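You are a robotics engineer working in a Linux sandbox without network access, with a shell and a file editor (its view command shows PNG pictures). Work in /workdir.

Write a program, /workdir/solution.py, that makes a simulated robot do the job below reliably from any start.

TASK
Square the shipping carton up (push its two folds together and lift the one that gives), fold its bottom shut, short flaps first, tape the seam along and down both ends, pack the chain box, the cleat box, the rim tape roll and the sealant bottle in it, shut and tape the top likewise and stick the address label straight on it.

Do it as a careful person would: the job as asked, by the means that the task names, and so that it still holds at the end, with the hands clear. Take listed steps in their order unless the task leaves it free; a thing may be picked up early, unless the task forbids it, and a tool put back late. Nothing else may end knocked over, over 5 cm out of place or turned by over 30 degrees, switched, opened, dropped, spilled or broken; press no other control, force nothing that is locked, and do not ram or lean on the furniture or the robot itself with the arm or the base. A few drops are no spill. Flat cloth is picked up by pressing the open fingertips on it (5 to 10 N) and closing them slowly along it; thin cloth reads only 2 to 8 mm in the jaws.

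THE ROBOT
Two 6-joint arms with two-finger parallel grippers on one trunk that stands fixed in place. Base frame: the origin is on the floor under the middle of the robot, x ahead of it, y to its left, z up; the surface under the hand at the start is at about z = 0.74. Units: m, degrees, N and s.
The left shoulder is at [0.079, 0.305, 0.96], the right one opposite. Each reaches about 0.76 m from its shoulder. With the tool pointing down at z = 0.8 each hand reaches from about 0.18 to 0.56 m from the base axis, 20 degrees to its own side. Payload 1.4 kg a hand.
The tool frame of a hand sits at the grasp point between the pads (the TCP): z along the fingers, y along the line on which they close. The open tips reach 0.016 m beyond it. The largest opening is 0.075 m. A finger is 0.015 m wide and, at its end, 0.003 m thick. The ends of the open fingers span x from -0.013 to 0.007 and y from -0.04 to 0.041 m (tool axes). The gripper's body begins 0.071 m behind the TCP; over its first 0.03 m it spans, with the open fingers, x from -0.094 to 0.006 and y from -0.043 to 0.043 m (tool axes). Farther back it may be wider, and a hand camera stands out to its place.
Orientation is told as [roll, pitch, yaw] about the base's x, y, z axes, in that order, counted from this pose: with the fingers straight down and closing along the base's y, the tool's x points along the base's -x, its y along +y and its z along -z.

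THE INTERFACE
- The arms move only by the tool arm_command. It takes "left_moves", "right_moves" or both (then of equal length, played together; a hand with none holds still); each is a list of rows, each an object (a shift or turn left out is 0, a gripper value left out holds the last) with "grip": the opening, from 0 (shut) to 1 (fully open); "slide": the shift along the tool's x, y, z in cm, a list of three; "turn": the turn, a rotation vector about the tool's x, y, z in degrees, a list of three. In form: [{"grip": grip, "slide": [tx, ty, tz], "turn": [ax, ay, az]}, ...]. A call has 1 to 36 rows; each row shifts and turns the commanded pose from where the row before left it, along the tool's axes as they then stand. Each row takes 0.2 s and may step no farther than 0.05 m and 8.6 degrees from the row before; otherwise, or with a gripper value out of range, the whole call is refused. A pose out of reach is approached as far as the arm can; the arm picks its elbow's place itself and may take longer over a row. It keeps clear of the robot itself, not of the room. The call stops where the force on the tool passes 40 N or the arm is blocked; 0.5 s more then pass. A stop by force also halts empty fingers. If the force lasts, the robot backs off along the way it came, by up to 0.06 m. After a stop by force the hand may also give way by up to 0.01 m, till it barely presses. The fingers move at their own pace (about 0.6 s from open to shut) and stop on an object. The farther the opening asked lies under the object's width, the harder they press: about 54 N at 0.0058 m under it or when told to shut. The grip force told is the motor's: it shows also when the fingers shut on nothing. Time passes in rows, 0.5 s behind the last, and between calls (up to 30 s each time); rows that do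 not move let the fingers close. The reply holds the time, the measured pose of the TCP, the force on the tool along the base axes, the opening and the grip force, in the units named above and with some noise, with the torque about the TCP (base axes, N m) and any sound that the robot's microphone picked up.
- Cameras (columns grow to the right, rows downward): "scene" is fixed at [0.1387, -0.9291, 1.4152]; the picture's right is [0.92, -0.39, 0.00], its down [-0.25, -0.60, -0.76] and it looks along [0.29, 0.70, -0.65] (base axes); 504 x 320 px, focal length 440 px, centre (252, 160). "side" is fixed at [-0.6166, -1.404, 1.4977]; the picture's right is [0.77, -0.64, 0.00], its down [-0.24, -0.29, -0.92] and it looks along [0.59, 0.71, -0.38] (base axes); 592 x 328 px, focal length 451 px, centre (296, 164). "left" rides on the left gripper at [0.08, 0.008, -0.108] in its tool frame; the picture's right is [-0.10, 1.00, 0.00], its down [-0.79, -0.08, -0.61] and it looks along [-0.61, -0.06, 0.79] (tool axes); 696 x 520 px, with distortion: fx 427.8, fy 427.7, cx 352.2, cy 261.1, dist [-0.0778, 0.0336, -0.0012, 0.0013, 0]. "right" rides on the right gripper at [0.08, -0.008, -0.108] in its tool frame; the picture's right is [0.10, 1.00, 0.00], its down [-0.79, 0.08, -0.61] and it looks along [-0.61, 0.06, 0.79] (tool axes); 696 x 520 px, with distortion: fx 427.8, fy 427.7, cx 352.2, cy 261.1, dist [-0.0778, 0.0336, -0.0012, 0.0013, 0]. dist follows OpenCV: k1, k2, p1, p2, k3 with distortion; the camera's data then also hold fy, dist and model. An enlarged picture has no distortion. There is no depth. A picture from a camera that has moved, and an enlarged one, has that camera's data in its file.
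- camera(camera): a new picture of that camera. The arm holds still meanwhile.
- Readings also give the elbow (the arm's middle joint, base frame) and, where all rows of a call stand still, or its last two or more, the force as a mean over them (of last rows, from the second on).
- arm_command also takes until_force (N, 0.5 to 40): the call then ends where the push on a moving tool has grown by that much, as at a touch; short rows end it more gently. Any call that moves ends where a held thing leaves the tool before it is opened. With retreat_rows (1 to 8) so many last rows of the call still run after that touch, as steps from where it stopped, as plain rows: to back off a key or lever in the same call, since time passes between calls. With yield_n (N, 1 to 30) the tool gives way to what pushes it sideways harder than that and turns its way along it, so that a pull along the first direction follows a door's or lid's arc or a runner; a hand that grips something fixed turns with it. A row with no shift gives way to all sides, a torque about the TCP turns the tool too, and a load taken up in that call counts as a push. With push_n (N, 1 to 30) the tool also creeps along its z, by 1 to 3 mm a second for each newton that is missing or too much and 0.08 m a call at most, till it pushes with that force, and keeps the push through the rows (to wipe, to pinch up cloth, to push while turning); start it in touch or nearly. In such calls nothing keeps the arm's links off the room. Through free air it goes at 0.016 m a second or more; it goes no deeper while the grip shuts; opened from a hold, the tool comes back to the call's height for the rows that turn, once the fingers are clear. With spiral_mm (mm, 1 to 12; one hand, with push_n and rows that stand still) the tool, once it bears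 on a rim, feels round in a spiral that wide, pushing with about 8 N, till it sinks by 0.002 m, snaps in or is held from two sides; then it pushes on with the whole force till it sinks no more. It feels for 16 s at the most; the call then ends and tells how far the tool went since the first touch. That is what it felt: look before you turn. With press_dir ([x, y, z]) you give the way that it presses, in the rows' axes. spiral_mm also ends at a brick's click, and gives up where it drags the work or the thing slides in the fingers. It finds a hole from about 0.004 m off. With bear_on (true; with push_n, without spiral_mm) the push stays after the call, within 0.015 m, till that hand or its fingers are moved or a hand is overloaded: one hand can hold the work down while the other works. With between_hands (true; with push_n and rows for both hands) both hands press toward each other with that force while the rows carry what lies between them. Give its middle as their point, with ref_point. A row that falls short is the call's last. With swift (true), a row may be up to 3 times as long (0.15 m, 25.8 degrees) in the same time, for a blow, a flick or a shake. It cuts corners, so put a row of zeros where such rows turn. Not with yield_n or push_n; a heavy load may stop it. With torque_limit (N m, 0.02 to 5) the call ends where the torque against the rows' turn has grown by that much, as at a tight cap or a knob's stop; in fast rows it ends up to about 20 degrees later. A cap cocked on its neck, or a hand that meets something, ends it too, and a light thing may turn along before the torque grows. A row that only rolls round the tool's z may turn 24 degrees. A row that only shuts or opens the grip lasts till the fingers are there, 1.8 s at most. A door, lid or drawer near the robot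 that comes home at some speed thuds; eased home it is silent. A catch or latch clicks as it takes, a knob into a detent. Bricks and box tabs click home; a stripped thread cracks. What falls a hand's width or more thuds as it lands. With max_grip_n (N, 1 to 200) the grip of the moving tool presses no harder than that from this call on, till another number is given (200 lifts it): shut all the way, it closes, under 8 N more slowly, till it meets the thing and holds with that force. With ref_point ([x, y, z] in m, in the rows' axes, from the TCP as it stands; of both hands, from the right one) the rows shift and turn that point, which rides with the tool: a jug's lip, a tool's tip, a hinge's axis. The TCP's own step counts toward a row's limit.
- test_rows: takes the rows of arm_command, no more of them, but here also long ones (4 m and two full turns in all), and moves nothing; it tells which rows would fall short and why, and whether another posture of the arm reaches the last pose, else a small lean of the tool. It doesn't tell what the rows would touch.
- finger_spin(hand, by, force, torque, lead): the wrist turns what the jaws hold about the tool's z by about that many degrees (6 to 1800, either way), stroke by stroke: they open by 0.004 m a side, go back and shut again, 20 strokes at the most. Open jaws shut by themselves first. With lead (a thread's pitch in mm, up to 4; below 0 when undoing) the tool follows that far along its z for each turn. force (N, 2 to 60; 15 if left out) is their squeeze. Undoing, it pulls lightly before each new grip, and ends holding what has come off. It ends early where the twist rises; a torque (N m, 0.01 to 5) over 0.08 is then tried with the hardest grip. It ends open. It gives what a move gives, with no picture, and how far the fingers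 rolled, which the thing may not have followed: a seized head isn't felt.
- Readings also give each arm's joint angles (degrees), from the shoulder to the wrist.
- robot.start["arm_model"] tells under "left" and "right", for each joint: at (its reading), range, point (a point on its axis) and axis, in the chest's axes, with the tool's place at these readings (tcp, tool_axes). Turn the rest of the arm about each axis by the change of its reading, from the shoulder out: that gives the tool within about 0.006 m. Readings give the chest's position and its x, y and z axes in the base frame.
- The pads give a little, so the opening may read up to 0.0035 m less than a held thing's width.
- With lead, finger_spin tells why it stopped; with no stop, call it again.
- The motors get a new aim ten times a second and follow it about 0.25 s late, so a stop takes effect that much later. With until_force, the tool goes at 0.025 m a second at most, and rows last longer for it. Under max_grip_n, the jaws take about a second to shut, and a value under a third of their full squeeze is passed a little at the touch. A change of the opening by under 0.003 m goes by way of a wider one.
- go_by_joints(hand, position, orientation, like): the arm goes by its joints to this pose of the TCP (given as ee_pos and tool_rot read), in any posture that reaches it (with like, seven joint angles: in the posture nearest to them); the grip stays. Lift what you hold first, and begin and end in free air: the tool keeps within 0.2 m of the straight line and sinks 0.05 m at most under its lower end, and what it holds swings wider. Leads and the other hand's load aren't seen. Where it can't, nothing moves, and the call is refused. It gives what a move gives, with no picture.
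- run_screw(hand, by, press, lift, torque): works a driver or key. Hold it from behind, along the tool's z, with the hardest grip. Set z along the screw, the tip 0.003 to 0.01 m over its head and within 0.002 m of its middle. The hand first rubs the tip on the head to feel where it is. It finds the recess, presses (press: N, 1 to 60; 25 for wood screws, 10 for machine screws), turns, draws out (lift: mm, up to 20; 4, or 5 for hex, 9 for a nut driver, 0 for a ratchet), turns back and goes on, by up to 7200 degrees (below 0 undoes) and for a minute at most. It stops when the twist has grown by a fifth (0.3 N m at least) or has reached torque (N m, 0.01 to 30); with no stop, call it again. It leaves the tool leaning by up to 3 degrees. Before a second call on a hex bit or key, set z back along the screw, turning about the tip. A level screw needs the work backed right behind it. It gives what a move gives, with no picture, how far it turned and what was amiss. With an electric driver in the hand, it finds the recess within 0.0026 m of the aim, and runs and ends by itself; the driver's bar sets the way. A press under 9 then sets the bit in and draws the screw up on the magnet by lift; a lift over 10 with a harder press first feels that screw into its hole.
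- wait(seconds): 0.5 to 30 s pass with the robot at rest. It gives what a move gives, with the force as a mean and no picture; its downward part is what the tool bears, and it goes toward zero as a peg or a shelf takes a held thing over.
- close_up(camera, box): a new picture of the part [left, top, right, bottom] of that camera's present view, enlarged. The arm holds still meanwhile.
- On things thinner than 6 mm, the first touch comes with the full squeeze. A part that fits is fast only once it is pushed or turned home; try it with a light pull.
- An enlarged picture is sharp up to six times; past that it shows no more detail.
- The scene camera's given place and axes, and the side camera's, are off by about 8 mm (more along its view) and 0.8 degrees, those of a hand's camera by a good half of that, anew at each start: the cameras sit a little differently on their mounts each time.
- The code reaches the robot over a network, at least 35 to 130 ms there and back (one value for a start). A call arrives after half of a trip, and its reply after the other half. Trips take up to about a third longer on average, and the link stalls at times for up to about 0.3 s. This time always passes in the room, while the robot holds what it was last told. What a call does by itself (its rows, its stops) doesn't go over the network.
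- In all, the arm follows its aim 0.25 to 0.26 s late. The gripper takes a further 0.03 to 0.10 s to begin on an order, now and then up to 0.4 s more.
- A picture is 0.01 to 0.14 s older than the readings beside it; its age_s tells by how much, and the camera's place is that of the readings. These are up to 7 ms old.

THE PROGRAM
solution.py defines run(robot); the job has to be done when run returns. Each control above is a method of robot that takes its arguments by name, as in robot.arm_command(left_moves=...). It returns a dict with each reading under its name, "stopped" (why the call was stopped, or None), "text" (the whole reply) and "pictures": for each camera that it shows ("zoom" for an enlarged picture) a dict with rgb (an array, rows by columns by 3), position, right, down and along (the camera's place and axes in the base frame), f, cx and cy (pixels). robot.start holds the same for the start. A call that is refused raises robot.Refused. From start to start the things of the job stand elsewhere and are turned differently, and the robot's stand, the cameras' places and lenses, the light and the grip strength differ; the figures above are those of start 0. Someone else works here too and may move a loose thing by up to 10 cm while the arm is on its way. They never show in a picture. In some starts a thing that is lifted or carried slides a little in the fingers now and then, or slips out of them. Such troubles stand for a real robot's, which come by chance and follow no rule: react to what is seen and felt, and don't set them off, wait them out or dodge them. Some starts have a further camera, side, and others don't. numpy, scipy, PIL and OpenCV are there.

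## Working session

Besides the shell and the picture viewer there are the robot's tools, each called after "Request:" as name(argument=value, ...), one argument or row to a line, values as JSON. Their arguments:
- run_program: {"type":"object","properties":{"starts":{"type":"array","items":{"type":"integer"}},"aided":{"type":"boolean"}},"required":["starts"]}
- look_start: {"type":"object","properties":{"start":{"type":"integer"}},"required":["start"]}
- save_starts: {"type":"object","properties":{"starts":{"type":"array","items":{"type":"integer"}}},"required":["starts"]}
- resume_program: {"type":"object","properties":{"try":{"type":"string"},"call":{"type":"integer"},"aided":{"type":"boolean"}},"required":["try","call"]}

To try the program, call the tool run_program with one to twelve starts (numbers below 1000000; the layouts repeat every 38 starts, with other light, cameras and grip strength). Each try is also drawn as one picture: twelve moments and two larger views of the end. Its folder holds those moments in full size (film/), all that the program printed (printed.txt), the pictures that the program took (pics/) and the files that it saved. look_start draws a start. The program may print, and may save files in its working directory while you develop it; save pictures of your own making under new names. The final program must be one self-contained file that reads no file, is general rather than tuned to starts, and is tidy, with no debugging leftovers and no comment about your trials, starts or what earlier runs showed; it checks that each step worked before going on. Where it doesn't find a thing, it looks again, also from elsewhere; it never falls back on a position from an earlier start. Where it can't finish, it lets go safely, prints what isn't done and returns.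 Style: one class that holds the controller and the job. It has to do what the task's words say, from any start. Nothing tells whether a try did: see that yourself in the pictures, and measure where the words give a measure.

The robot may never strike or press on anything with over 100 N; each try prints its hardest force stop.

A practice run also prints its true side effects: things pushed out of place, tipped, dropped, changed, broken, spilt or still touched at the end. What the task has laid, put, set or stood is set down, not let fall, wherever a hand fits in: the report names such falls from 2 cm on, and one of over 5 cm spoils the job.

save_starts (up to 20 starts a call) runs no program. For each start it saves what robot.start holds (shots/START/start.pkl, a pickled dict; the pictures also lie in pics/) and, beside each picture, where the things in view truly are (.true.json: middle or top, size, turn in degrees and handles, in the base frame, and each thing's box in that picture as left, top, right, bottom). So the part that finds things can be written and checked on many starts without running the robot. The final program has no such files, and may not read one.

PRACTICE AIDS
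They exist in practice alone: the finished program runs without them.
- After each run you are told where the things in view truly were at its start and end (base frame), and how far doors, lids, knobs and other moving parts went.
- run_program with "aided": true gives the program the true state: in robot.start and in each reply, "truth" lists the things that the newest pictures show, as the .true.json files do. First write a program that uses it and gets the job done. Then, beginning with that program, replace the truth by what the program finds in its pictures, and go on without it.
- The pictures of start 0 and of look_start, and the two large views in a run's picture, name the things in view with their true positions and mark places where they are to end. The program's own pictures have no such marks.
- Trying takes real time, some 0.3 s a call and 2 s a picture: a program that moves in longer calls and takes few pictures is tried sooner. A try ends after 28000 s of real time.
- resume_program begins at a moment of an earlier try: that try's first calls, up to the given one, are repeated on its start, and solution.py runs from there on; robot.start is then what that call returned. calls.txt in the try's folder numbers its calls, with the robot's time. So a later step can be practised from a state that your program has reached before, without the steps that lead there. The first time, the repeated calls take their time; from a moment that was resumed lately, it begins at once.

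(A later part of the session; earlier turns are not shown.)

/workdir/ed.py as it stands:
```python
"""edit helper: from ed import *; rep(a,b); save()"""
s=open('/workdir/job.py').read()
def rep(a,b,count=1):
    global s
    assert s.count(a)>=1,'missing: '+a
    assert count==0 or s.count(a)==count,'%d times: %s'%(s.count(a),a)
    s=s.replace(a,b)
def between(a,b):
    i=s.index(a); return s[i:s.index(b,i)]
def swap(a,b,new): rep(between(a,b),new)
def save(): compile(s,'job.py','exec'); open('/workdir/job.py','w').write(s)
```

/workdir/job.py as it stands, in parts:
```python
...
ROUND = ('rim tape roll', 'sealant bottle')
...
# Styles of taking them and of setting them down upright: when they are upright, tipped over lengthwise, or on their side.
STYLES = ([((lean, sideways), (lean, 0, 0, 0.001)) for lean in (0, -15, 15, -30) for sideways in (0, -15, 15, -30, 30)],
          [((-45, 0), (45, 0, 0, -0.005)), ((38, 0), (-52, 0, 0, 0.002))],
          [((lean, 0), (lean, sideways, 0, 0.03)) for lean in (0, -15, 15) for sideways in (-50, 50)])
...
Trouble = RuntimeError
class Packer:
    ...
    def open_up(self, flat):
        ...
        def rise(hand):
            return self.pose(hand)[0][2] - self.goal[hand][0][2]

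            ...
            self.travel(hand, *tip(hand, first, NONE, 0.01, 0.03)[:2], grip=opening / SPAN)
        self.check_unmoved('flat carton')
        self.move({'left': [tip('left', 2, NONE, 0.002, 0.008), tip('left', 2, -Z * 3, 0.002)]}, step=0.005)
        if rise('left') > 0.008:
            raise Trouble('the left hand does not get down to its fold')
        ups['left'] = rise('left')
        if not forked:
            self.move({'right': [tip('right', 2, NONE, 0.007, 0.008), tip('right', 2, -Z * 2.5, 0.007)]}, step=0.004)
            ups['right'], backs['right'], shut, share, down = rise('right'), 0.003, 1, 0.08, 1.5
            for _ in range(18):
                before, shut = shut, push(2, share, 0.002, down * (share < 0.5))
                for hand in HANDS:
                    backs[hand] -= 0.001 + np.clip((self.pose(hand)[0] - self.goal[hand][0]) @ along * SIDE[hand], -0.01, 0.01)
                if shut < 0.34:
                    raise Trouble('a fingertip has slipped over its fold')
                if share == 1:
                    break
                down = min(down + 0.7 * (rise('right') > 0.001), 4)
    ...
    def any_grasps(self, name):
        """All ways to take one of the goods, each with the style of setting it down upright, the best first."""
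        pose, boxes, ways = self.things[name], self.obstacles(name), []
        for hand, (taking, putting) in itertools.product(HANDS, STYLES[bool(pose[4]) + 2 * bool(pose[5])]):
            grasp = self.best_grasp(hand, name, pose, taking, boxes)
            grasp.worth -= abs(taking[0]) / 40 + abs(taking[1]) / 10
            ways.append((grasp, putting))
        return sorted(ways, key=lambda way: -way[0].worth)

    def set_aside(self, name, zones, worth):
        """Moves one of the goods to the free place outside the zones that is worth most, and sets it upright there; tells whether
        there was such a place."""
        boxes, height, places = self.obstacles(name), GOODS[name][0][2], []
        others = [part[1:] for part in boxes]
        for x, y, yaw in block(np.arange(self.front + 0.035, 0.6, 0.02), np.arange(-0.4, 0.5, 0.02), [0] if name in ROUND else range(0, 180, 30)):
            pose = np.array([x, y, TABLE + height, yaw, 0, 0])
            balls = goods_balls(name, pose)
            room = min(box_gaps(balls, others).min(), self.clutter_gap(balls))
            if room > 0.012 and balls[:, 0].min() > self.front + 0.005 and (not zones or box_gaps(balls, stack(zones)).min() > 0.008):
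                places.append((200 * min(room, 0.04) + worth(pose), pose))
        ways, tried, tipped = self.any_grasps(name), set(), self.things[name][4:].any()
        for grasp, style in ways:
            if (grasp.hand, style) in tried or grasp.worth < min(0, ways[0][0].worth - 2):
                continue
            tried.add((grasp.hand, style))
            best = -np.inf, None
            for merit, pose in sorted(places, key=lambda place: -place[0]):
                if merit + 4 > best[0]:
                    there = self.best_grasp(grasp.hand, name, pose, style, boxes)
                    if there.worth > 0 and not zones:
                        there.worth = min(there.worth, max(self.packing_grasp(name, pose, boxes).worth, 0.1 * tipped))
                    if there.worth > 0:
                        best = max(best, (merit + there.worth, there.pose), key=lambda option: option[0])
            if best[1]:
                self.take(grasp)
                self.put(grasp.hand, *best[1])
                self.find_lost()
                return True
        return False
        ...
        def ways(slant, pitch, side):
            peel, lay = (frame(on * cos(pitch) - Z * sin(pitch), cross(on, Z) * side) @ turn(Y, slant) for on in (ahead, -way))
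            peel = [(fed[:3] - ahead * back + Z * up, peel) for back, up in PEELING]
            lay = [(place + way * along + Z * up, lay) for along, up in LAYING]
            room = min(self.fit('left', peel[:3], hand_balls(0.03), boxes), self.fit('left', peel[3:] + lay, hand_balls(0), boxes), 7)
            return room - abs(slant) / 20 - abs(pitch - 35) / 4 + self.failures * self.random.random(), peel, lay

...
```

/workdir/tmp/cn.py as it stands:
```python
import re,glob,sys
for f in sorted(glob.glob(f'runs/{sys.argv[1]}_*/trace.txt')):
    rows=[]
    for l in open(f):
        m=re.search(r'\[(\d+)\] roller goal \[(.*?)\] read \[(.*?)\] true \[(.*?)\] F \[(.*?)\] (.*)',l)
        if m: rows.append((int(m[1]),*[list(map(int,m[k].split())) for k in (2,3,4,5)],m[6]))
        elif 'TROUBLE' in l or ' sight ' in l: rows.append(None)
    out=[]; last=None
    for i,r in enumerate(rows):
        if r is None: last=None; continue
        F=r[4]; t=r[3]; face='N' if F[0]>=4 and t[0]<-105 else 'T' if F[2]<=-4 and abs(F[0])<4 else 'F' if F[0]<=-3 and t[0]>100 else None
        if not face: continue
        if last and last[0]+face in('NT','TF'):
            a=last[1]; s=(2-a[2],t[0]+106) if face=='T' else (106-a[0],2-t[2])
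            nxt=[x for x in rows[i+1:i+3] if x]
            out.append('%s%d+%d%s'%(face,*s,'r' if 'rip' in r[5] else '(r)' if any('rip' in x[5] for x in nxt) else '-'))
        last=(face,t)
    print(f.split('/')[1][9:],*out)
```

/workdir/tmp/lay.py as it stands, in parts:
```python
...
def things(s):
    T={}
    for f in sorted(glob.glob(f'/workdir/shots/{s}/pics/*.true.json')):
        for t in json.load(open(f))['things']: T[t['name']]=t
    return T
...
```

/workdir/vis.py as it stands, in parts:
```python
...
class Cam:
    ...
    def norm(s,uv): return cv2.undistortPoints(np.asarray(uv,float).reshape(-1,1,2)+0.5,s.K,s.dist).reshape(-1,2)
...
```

```bash
cd /workdir && cat > e1.py <<'EOF'
from ed import *
rep('''STYLES = ([((lean, sideways), (lean, 0, 0, 0.001)) for lean in (0, -15, 15, -30) for sideways in (0, -15, 15, -30, 30)],
''','''STYLES = ([((lean, sideways, offset), (lean, 0, offset, 0.001))
           for lean, offset in ((0, 0), (-15, 0), (15, 0), (-30, 0), (-45, -0.005)) for sideways in (0, -15, 15, -30, 30, -42, 42)],
''')
rep('''            grasp.worth -= abs(taking[0]) / 40 + abs(taking[1]) / 10
''','''            grasp.worth -= max(abs(taking[0]) / 40, abs(taking[0]) / 8 - 3) + abs(taking[1]) / 10 + self.failures * self.random.normal(0, 0.4)
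''')
rep('''        ways, tried, tipped = self.any_grasps(name), set(), self.things[name][4:].any()
''','''        ways, tried, awkward = self.any_grasps(name), set(), self.things[name][4:].any() or np.linalg.norm(self.things[name][:2]) > 0.6
''')
rep("grasp.worth < min(0, ways[0][0].worth - 2):","grasp.worth < np.clip(ways[0][0].worth - 2, -15, 0):")
rep("0.1 * tipped))","0.1 * awkward))")
rep('''            ups['right'], backs['right'], shut, share, down = rise('right'), 0.003, 1, 0.08, 1.5
''','''            if rise('right') > 0.006 + 0.001 * self.failures:
                raise Trouble('the right hand does not get down to its fold')
            ups['right'], backs['right'], shut, share, down = rise('right'), 0.003, 1, 0.08, 1.5
''')
save()
EOF
python3 e1.py; for r in runs/07[47]_start*; do grep -h 'open_up' $r/trace.txt | sed -n 4p | cut -c1-120; done; ./py tmp/dry.py 11 29 & ./py tmp/dry.py 11 27; wait
```

```text
   [108] open_up:1204 |r [331 -384 749] e[0 -5 -1] a1 F[1 1 -3] w11 r2
   [78] open_up:1204 |r [383 -328 749] e[-2 -2 0] a1 F[2 2 -3] w8 r2
   [80] open_up:1204 |r [426 -433 748] e[-3 -1 -1] a1 F[1 0 -2] w13 r2
   [147] open_up:1204 |r [297 -349 752] e[2 -3 3] a1 F[1 2 -5] w15 r2
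   [107] open_up:1204 |r [443 -398 753] e[-1 -1 3] a1 F[1 1 -3] w10 r2
   [108] open_up:1204 |r [441 -523 756] e[-1 -2 6] a0 F[2 1 -4] w10 r2
   [80] open_up:1204 |r [426 -411 750] e[-2 -2 1] a1 F[1 1 -3] w9 r2
   [142] open_up:1204 |r [396 -509 752] e[-1 -4 2] a1 F[1 1 -3] w12 r2
   [140] open_up:1204 |r [462 -401 752] e[-1 -1 3] a1 F[1 1 -3] w15 r2
   [104] open_up:1204 |r [374 -394 749] e[-1 -2 0] a1 F[1 1 -3] w9 r2
   [79] open_up:1204 |r [357 -457 754] e[-1 -4 5] a0 F[2 1 -5] w10 r2
   [135] open_up:1204 |r [431 -579 753] e[-1 -3 4] a1 F[1 0 -3] w10 r2
   [101] open_up:1205 |r [403 -491 752] e[-1 -3 3] a1 F[1 1 -3] w8 r2
   [133] open_up:1205 |r [418 -543 751] e[-2 -4 2] a1 F[0 1 -3] w8 r2
   [109] open_up:1205 |r [442 -424 752] e[-2 -1 3] a1 F[1 1 -3] w8 r2
   [133] open_up:1205 |r [328 -427 748] e[-1 -3 -1] a1 F[0 0 -2] w11 r2
   [86] open_up:1205 |r [466 -526 751] e[0 -2 1] a1 F[1 0 -2] w9 r2
   [123] open_up:1205 |r [537 -380 752] e[-2 0 3] a0 F[1 1 -3] w7 r2
   [102] open_up:1205 |r [379 -444 749] e[0 -2 0] a1 F[1 0 -2] w6 r2
   [107] open_up:1205 |r [328 -383 749] e[0 -3 0] a1 F[1 1 -3] w10 r2
   [143] open_up:1205 |r [291 -352 757] e[2 -3 8] a1 F[2 3 -7] w11 r2
   [111] open_up:1205 |r [439 -523 755] e[0 -3 6] a0 F[2 0 -3] w8 r2
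   [140] open_up:1205 |r [394 -514 750] e[-3 -4 1] a1 F[1 1 -3] w10 r2
   [137] open_up:1205 |r [431 -574 752] e[-2 -1 3] a0 F[1 0 -3] w8 r2
29 66s cpu 993s sim rse(0.33,0.12) lcl(0.46,0.08) nudge-0.06 rta16 lch(0.52,-0.02) rch lcl(0.35,0.04) rcl rri(0.42,0.06) rri rse | make room:l-cleat@1152 -22; make room:l-sealant@1152 -32; make room:rJ4@<genexpr> -221; make room:r-gun@1152 -35; make room:rtrail -18; make room:rJ3@<genexpr> -82; make room:rJ5@<genexpr> -4; stcu:l-cleat@1152 -23; stcu:rJ4@<genexpr> -221; stcu:r-gun@1152 -35; stcu:rtrail -18; stcu:rJ3@<genexpr> -82; stcu:rJ5@<genexpr> -4; stcu:l-sealant@1152 -9; sioih:rJ4@stand_up 0; sioih:rJ4@travel 1
27 71s cpu 950s sim rse(0.33,0.12) rta8 lch(0.34,-0.30) rch rcl(0.33,0.04) rcl lri(0.42,0.06) rri rse | make room:lJ3@<genexpr> -82; make room:l-cleat@1152 -23; make room:l-sealant@1152 -18; make room:rJ4@<genexpr> -144; make room:r-gun@1152 -24; make room:rtrail -17; stcu:lJ3@<genexpr> -82; stcu:l-cleat@1152 -23; stcu:rJ4@<genexpr> -144; stcu:r-gun@1152 -24; stcu:rtrail -17; sioih:rJ4@stand_up 0; ptrtr:rJ4@travel 1; ptrtr:rJ6@travel 0
```

```bash
cd /workdir && sed -i "s/if rise('right') > 0.006 + 0.001 \* self.failures/if rise('right') > 0.007 + 0.001 * self.failures/" job.py && sed -n 120,150p dev.py | cut -c1-220; for r in runs/07[47]_start*; do echo ${r#runs/} $(grep -h '^   take [lr].* \(box\|roll\|bottle\)' $r/log.txt | sed 's/   take \(.\)[a-z]* \(...\)[a-z ]*\[\([0-9]*\), \([-0-9]*\),.*worth/\1\2(\3,\4)/'); done
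```

```text
    def put(s,hand,point,*a):
        log('   put',hand,s.held[hand].name,mm(point)); super().put(hand,point,*a)
    def shows_inside(s,name):
        def tracer(f,ev,arg):
            if f.f_code.co_name!='shows_inside' or 'job.py' not in f.f_code.co_filename: return None
            if ev=='return' and 'window' in f.f_locals:
                L=f.f_locals; v=L['view']; k=(np.linalg.norm(L['place'][0]-L['floor'].mean(0))/v.focal[0])**2*1e6
                top,seam=s.carton; w=lambda t:mm((np.array(t['centre'])+s.offset-np.r_[top[:2],TABLE])@np.column_stack([heading(seam),heading(seam-90),Z]))
                log(('   [%d] inside %s %s %dv %s | %s'%(s.n,name,arg,len(L['views']),[int(k*((colour_map(v,SHAPES[g][0])>.3)&(L['window']*v.free>0)).sum()) for g in GOODS],
                    ' '.join('%s%s %.0f/%s'%(g[:2],w(s.now[g]),wrap(s.now[g]['yaw']-seam,180),s.now[g].get('tilt',0)) for g in GOODS if g in s.now and max(np.abs(w(s.now[g])))<110))).replace(', ',' '))
            return tracer
        sys.settrace(tracer)
        try: return super().shows_inside(name)
        finally: sys.settrace(None)
    def true_roller(s):
        g=s.now.get('red tape gun')
        if not g: return None
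        c=np.array(g['centre']); h=np.array(g['handles'][0]); G0=s.pose('right')[1]@GUN_HOLD.T
        gz=G0[:,2]; v=h-c; v=unit(v-gz*(v@gz)); gx=turn(gz,-np.degrees(np.arctan2(.017,.09)))@-v
        return c+np.column_stack([gx,cross(gz,gx),gz])@ROLLER+s.offset
    def gun(s):
        r=s.true_roller(); top,seam=s.carton; f=lambda p:mm([(p-top)@heading(seam),(p-top)@heading(seam-90),p[2]-top[2]]); F=s.felt('right')
        trace(('   [%d] roller goal %s read %s true %s F %s %s'%(s.n,f(s.goal['right'][0]),f(s.pose('right')[0]),None if r is None else f(r),np.round([F@heading(seam),F@heading(seam-90),F[2]]).astype(int).tolist(),''.joi
    def taped(s):
        def tracer(f,ev,arg):
            if f.f_code.co_name!='taped' or 'job.py' not in f.f_code.co_filename: return None
            if ev=='return' and 'seen' in f.f_locals: L=f.f_locals; log('   tape',''.join('#' if a else 'x' if b else '.' for a,b in zip(L['shown'],L['seen'])))
            return tracer
        sys.settrace(tracer)
        try: return super().taped()
        finally: sys.settrace(None)
074_start39 lsea(407,35) 6.0 lrim(495,23) 5.6 lcle(325,89) 5.6
074_start40 lsea(486,83) 6.0 lcha(472,333) 6.0 lcha(469,335) 6.0 rcha(401,40) 6.0 lcle(435,237) 4.5 lcle(451,313) 6.0 rcle(321,38) 6.0 lrim(307,265) 6.0 rrim(339,40) 6.0 rsea(277,161) 5.7
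074_start41 lcle(409,81) 6.0 lcha(417,272) 6.0 rcha(337,118) 6.0 lcle(437,118) 6.0 rcle(316,40) 6.0 lrim(526,126) 5.8 rrim(335,40) 6.0 lrim(424,-125) -4.8
074_start43 lcle(383,70) 6.0 lsea(287,105) 6.0 lrim(505,23) 5.6
074_start44 lrim(346,24) 6.0
074_start45 rsea(489,-89) 6.0 lcle(421,-6) 5.6 lcha(366,188) 6.0 rcha(349,178) 1.0 lcle(564,117) 5.2 lcle(616,125) 5.2 rcle(478,-20) 2.9 lrim(463,119) 6.0 rrim(449,35) 6.0 rsea(325,78) 6.0
074_start46 lsea(422,18) 6.0 lcha(576,164) 4.1 rcha(379,119) -0.4 lcle(566,285) 6.0 rcle(358,31) 6.0 lrim(566,40) 5.2 rrim(377,59) 6.0 lsea(476,99) 6.0 rsea(377,38) 6.0
074_start47 lcha(378,104) 6.0 lrim(450,-17) 6.0 lsea(329,-65) 6.0 lcha(376,158) 6.0 rcha(355,79) 6.0 lcle(491,165) 6.0 rcle(317,34) 6.0 lrim(377,279) 6.0 rrim(335,42) 6.0 lsea(340,358) 6.0 rsea(336,39) 6.0 rsea(336,41) 6.0 rsea(337,40) 6.0
074_start48 lcha(320,12) 6.0 lcha(404,55) 6.0 rcle(498,-6) 5.2 lcha(423,139) 6.0 rcha(404,45) 6.0 lcle(282,238) 6.0 rcle(325,39) 6.0 rrim(280,136) 6.0 lsea(378,239) 6.0 rsea(346,39) 6.0
074_start49 lrim(460,30) 6.0 lsea(242,30) 6.0 rcha(297,105) 0.7 lcle(330,204) 6.0 rcle(316,40) 6.0 lrim(237,279) 6.0 rrim(332,38) 6.0 lsea(277,358) 6.0 lsea(268,361) 6.0 rsea(335,38) 6.0
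074_start51 lsea(337,-18) 6.0 lcha(363,239) 5.2 rcha(322,39) 6.0 lcle(362,127) 5.6 rcle(331,55) 3.9 lrim(574,47) 5.2 rrim(337,36) 6.0 lsea(460,60) 6.0 rsea(338,36) 6.0
074_start55 lcha(361,69) 6.0 lcle(427,-158) 3.8 rsea(564,-109) 5.2
077_start56 lsea(338,-41) 6.0 lrim(547,-44) 5.2
077_start57 lcle(367,84) 6.0 lrim(367,-68) 6.0 rsea(494,-63) 6.0
077_start58 lcle(411,86) 6.0 lsea(399,7) 6.0 lcha(430,197) 6.0 rcha(394,59) 6.0 lcle(537,219) 6.0 rcle(358,38) 6.0 lrim(518,48) 6.0 rrim(372,60) 6.0 lsea(375,298) 6.0 rsea(375,38) 6.0
077_start60 lcha(273,2) 6.0 lrim(404,40) 6.0 lsea(481,27) 6.0 lcha(248,224) 4.1 rcha(391,42) 6.0 rcle(259,103) 0.6 rrim(225,1) 6.0 lsea(490,61) 6.0 rsea(353,39) 6.0
077_start65 rsea(465,-5) 6.0 rcha(393,226) 3.8 rcha(396,226) 3.8 rcha(397,228) 3.8 rcha(392,226) 3.8
077_start67 lsea(462,-24) 5.6 lcle(512,50) 5.6 lcha(487,201) 5.6 rcha(421,34) 6.0 lcle(542,103) 5.6 rcle(362,38) 6.0 lrim(648,-32) -6.9 rrim(685,-39) -66.5 rrim(685,-40) -65.5 rrim(684,-40) -63.8
077_start69 lsea(452,-8) 6.0 lcle(357,-3) 6.0 lcha(467,124) 6.0 rcha(415,37) 6.0 rcle(260,30) 3.8 lrim(365,192) 6.0 rrim(339,39) 6.0 rsea(278,143) 6.0
077_start77 lsea(403,32) 6.0 lrim(492,20) 5.6 lcha(435,255) 5.6 rcha(477,-2) 2.7 rcle(303,92) 6.0 lrim(354,180) 6.0 rrim(333,39) 6.0 lsea(436,119) 6.0 rsea(335,37) 6.0
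077_start81 lcle(380,70) 6.0 lsea(285,107) 6.0 lrim(503,24) 5.6 lcha(321,232) 6.0 lcha(319,232) 6.0 rcha(350,58) 5.6 lcle(390,120) 5.6 rcle(333,38) 6.0 rrim(228,4) 6.0 rsea(246,139) 6.0
077_start83 rsea(488,-89) 6.0 lcle(423,-6) 5.6 lcha(369,187) 6.0 rcha(346,174) 1.4 lcle(564,137) 5.6 rcle(410,28) 6.0 lrim(466,115) 6.0 rrim(428,39) 6.0 rsea(330,85) 6.0
077_start85 lcha(375,102) 6.0 lrim(447,-19) 6.0 lsea(325,-68) 6.0 lcha(373,160) 6.0 rcha(355,57) 6.0 lcle(483,167) 6.0 rcle(318,39) 6.0 lrim(375,278) 6.0 rrim(333,37) 6.0 lsea(336,360) 6.0 rsea(335,36) 6.0
077_start93 lcha(358,71) 6.0 rcle(425,-156) 6.0 rsea(562,-104) 5.2 lcha(364,179) 6.0 rcha(427,39) 6.0 rcle(306,69) 6.0 lrim(484,98) 5.6 rrim(342,40) 6.0 rsea(585,-60) 3.8 rsea(349,39) 6.0
```

```bash
cd /workdir && cat > e1.py <<'EOF'
from ed import *
rep("np.arange(-0.4, 0.5, 0.02), [0] if name in ROUND","np.arange(-0.4 if zones else -0.14, 0.5, 0.02), [0] if name in ROUND")
save()
EOF
python3 e1.py; python3 tmp/cn.py 077 | cut -c1-200; sed -n '/^    def gun_at/,/^    def stick_label/p' job.py; ls runs/077_start69 runs/077_start69/film
```

```text
56
57
58 T7+15r F0+18(r) T3+15r F5+16(r)
60 T6+15r F2+15(r) T6+16r F0+16(r)
65 T5+17r F2+17(r)
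67 T7+14r F12+17(r)
69 T8+12r F5+16(r) T5+14r F8+-18-
77 T6+18r F1+14(r) T5+12r F3+17(r)
81 T8+14r F6+18r T7+12r F7+-18-
83 T5+17(r) F8+17(r) T5+15r F7+17(r)
85 T8+16r F6+17r T5+17r F8+17r
93 T6+15r F7+16(r) T-4+18- F41+17r
    def gun_at(self, along, up, tilt):
        """Pose of the roller over the seam, from the middle of the carton's top; the handle leads by tilt."""
        top, seam = self.carton
        way = heading(seam)
        x, y = -Z * cos(tilt) - way * sin(tilt), Z * sin(tilt) - way * cos(tilt)
        return top + Z * up + way * along, np.column_stack([x, y, cross(x, y)]) @ GUN_HOLD

    def hold_down(self):
        """Presses both long flaps shut with the open fingers of the left hand, toward the far end of the seam."""
        top, seam = self.carton
        at, axes = top + Z * 0.008 + heading(seam) * 0.05, tool(seam, -40, 0, 0)
        self.travel('left', at + Z * 0.07, axes, grip=0.7)
        self.move({'left': [(at + Z * up, axes, -(Z + heading(seam) / 7) * force) for up, force in ((0.03, 0), (0.016, 5), (0.008, 9), (0, 14))]},
                  step=0.005)
        if self.pose('left')[0][2] > at[2] + 0.012:
            raise Trouble('the long flaps do not lie flat')
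        self.things['carton'][11:] = 90

    def brace(self):
        """Holds the shut carton down with a fingertip of the left hand, beside the seam."""
        top, seam = self.carton
        at, axes = top + Z * 0.009 + heading(seam - 90) * 0.056, tool(seam, -37, -37, 0)
        self.travel('left', at + Z * 0.025, axes, grip=0)
        self.move({'left': [(at, axes), (at, axes, -Z * 14)]}, step=0.006)

    def lift_off(self, hand):
        at, axes = self.pose(hand)
        self.move({hand: [(at, axes), (at + Z * 0.035, axes)]}, step=0.01)

    def sight_roller(self):
        """Shows the roller to the camera of the hand that holds the flaps, and gives how far it is read to be from where it is seen."""
        top, seam = self.carton
        self.travel('right', *self.gun_at(-LONG - ROLLER_RADIUS, 0.04, 15))
        self.settle('right')
        view, aside = self.picture('left'), heading(seam - 90)
        across, up = np.arange(-0.06, 0.06, 0.0005), np.arange(0.07, -0.03, -0.0005)
        spots = pixels(view, self.camera_place(view), top - heading(seam) * LONG + across[:, None] * aside + up[:, None, None] * Z)
        band = np.pad(np.ones((20, 100), np.float32), ((0, 10), (8, 8)))
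        _, match, _, (left, row) = cv2.minMaxLoc(cv2.matchTemplate(sample(colour_map(view, 'orange'), spots), band, cv2.TM_CCOEFF))
        edge = 110 + gaussian_filter1d(sample(colour_map(view, 'brown'), spots)[110:175, 70:170].mean(1), 1.5, order=1).argmax()
        shade = np.log(sample(view.rgb, spots)[edge + 5:edge + 17].mean((0, 2)) + 5)
        slit = (gaussian_filter1d(shade, 8) - gaussian_filter1d(shade, 1.5))[80:160]
        middle = across[80 + slit.argmax()] * (slit.max() > 0.1)
        seen = [across[left + 58] - middle, up[row + 20] - up[edge] + ROLLER_RADIUS]
        off = np.array([aside, Z]) @ (self.pose('right')[0] - top) - seen
        if match < 0.4 * band.var() * band.size or np.abs(off).max() > 0.025:
            raise Trouble('the tape gun does not sit in the hand as it should')
        return off @ [aside, Z]

    def lay_strip(self):
        """Tapes the seam from half way up the near end to half way down the far end, while the left hand holds the carton."""
        def lead(along, up, tilt, force=NONE, within=1.):
            """Leads the roller on, and learns from where it gets to where the carton's faces are and how the arm strays."""
            (at, axes), normal = self.gun_at(along, up, tilt), unit(force) if force.any() else NONE
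            for _ in range(4):
                self.move({'right': [(at + face + stray, axes, force)], 'left': [(*hold[:2], hold[2] - way * 0.6 * max(force @ way, 0))]},
                          step=0.004)
                miss = self.pose('right')[0] - at - face
                sunk = miss @ normal
                miss -= normal * sunk
                if np.linalg.norm(miss) > 0.035:
                    raise Trouble('the tape gun is caught')
                face[:] += normal * np.clip(sunk, -0.006, 0.006) * (np.linalg.norm(miss) < 0.015 and within == 1)
                stray[:] = np.clip(stray - normal * (stray @ normal) - 0.6 * miss, -0.015, 0.015)
                if np.linalg.norm(miss - aside * (miss @ aside)) < within:
                    break

        def roll(length, press=1., within=1., tilt=None):
            """Presses the roller on at this length of the tape's way from the seam's middle, or else holds it just clear of that spot."""
            side, down, tilt = np.sign(length), abs(length) - edge, tilt or blend(GUN_TILTS, length)[0]
            off = ROLLER_RADIUS + 0.005 * (not press)
            if down > 0:
                lead(side * (edge + off), BOARD / 2 - down, tilt, -way * side * 5 * press, within)
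            else:
                lead(length, BOARD / 2 + off, tilt, -Z * 7 * press, within)

        def unrolls(*lengths):
            """Rolls through these lengths, and tells whether tape has been heard to come off the roll."""
            for length in lengths:
                roll(length)
            if 'snap' in self.heard:
                raise Trouble('the tape has torn')
            return 'rip' in self.heard

        def hop(start, end):
            """Goes round a corner in the air, for a roller that pressed there would be thrown off."""
            roll(start, 0)
            lead(np.sign(start) * (edge + ROLLER_RADIUS + 0.007), BOARD / 2 + ROLLER_RADIUS + 0.006, blend(GUN_TILTS, start)[0])
            roll(end, 0, 0.004)
            self.heard = ''
            roll(end, 0.5, 0.004)

        def take_round(corner):
            """Rolls up to a corner, lands beyond it and rolls back toward it till the tape follows."""
            for skip in (0.004, 0.002, 0.0005):
                roll(corner - skip, 1, 0.003)
                hop(corner - skip, corner + 0.016)
                for beyond in (0.016, 0.01, skip + 0.001):
                    if unrolls(corner + beyond):
                        break
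                self.heard = ''
                if unrolls(corner + 0.026, corner + 0.046):
                    return
                hop(corner + 0.046, corner - 0.025)
            raise Trouble('the tape does not follow round the corner')

        way, aside, edge = heading(self.carton[1]), heading(self.carton[1] - 90), LONG + BOARD / 2
        self.take_gun()
        self.hold_down()
        hold, face, stray = self.goal['left'], self.sight_roller(), np.zeros(3)
        at, axes = self.gun_at(-edge - ROLLER_RADIUS - 0.025, -0.044, 15)
        self.travel('right', at + face, axes)
        self.heard = ''
        for _ in range(3):
            roll(-edge - 0.045, 0, 0.004)
            if unrolls(-edge - 0.045, -edge - 0.027, -edge - 0.009):
                break
            roll(-edge - 0.009, 0)
        else:
            raise Trouble('the tape does not stick')
        take_round(-edge)
        roll(-0.04)
        self.lift_off('left')
        self.brace()
        hold, self.heard = self.goal['left'], ''
        if not unrolls(0, 0.035, 0.07):
            raise Trouble('the tape does not follow the roller')
        take_round(edge)
        roll(edge + 0.053, 1, 0.005)
        for tilt in (35, 27, 20):
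            if 'snap' not in self.heard:
                roll(edge + 0.053, tilt=tilt)
        self.strips += 1
        self.go('right', *self.gun_at(edge + 0.05, -0.04, 25), step=0.008)
        self.lift_off('left')
        self.rest('left')
        self.pass_yard()
        self.put_back('right')

    def taped(self):
        """Whether the tape, which is redder than the board beside it or else glares, shows along the shut seam and on both ends."""
        if min(self.look_at_carton()[11:]) < 75 or self.things['carton'][5]:
            return False
        top, seam = self.carton
        strip = np.array([[along, 0, 0.002] for along in np.linspace(-0.085, 0.085, 12)]
                         + [[side * (LONG + 0.002), 0, -down] for side in (-1, 1) for down in (0.018, 0.03)])
        normals = np.array([Z] * 12 + [-X, -X, X, X]) @ turn(Z, seam).T
        points, views, shown, seen = top + strip @ turn(Z, seam).T, [], False, False
        for hand, leg in (('right', slice(12, 14)), ('left', slice(14, 16))):
            self.rest(HANDS[hand == 'left'])
            views += self.peer(hand, np.vstack([points[:12:5], *[points[leg] - Z * 0.005] * 5]), views)
        for view in views + self.overviews(solids('carton', self.things['carton'])[0]):
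            place = self.camera_place(view)
            spots = pixels(view, place, points[:, None] + np.outer((0, -0.052, 0.052), heading(seam - 90)))
            rays = place[0] - points
            facing = ((rays * normals).sum(1) > 0.2 * np.linalg.norm(rays, axis=1)) & (sample(view.free, spots) > 250).all(1)
            red, light = (sample(cv2.blur(image.astype(np.float32), (3, 3)), spots) for image in (view.tint[0], view.rgb[..., 2]))
            shown |= facing & ((red[:, 0] > red[:, 1:].mean(1) + 0.05) | (light[:, 0] > 1.1 * light[:, 1:].max(1)))
            seen |= facing
        return not (seen & ~shown).any()

    def tape(self):
        """Lays strips till one covers the seam and both ends."""
        while not self.strips or not self.taped():
            if self.strips == 3:
                self.undone.append('tape a seam all the way')
                break
            self.ready(4)
            self.lay_strip()
        if not self.tidy_gun():
            self.undone.append('put the tape gun back in its place')
        self.strips = 0

    # ---- the label ----

    def stick_label(self):
runs/077_start69:
bare.png
calls.txt
film
film.png
finds.pkl
log.txt
pics
printed.txt
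sight340.png
sight755.png
solution.py
start.pkl
state0.pkl
state1.pkl
state10.pkl
state11.pkl
state12.pkl
state13.pkl
state14.pkl
state15.pkl
state2.pkl
state3.pkl
state4.pkl
state5.pkl
state6.pkl
state7.pkl
state8.pkl
state9.pkl
trace.txt
views.pkl

runs/077_start69/film:
00_0s.png
01_59s.png
02_103s.png
03_194s.png
04_278s.png
05_443s.png
06_633s.png
07_919s.png
08_1078s.png
09_1337s.png
10_1567s.png
11_1881s.png
```

```bash
cd /workdir && grep -h '   tape \|Trying' runs/077_start{69,81,93,65,58}/log.txt | cut -c1-100; awk '/== 14 /,/== 15 /' runs/077_start69/trace.txt | grep roller | tail -18 | cut -c1-150; ls runs/077_start69/pics | tail -22 | tr '\n' ' '
```

```text
   tape ############..#.
   tape ################
Trying to make room: the arms stopped: stopped in row 3 (left hand): the held thing left the tool; t
Trying to square the carton up: the carton does not open
Trying to square the carton up: a fingertip has slipped over its fold
   tape ############..##
Trying to pack the chain box: the arms stopped: stopped in row 5 (left hand): the held thing left th
   tape ############..##
   tape ############..##
   tape ############..##
   tape ############....
Trying to pack the chain box: the chain box is not where it was
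Trying to pack the chain box: the chain box is not where it was
Trying to pack the chain box: the chain box is not where it was
Trying to pack the chain box: the chain box is not in the jaws as it should be
   tape ############..##
   tape ############..##
   [766] roller goal [-92 -4 12] read [-94 -1 17] true [-93 -2 15] F [0 1 -8] 
   [767] roller goal [-82 -5 17] read [-85 -8 16] true [-83 -9 15] F [0 0 -7] 
   [768] roller goal [-60 -1 16] read [-68 -7 16] true [-66 -9 15] F [0 1 -8]  rip
   [769] roller goal [-36 1 16] read [-42 -5 16] true [-39 -7 15] F [0 1 -8]  rip
   [774] roller goal [4 3 16] read [0 -4 17] true [3 -5 15] F [0 2 -9]  rip rip
   [775] roller goal [38 3 17] read [35 -6 16] true [35 -7 14] F [-2 3 -10]  rip rip
   [776] roller goal [72 5 16] read [67 -8 14] true [66 -7 15] F [-3 4 -9]  rip rip
   [777] roller goal [105 8 14] read [100 -3 13] true [98 -1 14] F [-2 4 -8]  rip rip
   [778] roller goal [106 8 19] read [112 8 19] true [113 9 20] F [-3 3 -2] 
   [779] roller goal [122 2 20] read [128 3 23] true [127 4 25] F [-3 3 -2] 
   [780] roller goal [117 -2 -16] read [125 -1 -11] true [123 1 -9] F [-4 5 -3] 
   [781] roller goal [115 -3 -18] read [123 -2 -14] true [122 -1 -12] F [-4 4 -3] 
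   [782] roller goal [110 -4 -18] read [121 1 -14] true [122 0 -15] F [-7 4 -3] 
   [783] roller goal [117 -6 -18] read [120 -3 -12] true [123 -5 -16] F [-6 1 -2]  rip
   [784] roller goal [120 -6 -29] read [121 -7 -22] true [121 -9 -25] F [-8 3 -2]  rip
   [785] roller goal [121 -4 -51] read [121 -6 -43] true [122 -9 -47] F [-9 5 -3]  rip
   [786] roller goal [121 -2 -58] read [122 -6 -51] true [122 -7 -55] F [-9 6 -3]  snap rip
   [787] roller goal [157 0 -40] read [162 3 -38] true [165 5 -37] F [-1 1 -2] 
887_left.json 887_left.png 889_right.json 889_right.png 890_zoom.json 890_zoom.png 891_zoom.json 891_zoom.png 894_left.json 894_left.png 895_zoom.json 895_zoom.png 896_zoom.json 896_zoom.png 899_left.json 899_left.png 933_right.json 933_right.png 934_zoom.json 934_zoom.png 935_zoom.json 935_zoom.png 
```

```bash
cd /workdir && cp job.py tmp/job_078.py && python3 -c "import ast;ast.parse(open('job.py').read())"
```

```text
(no output)
```

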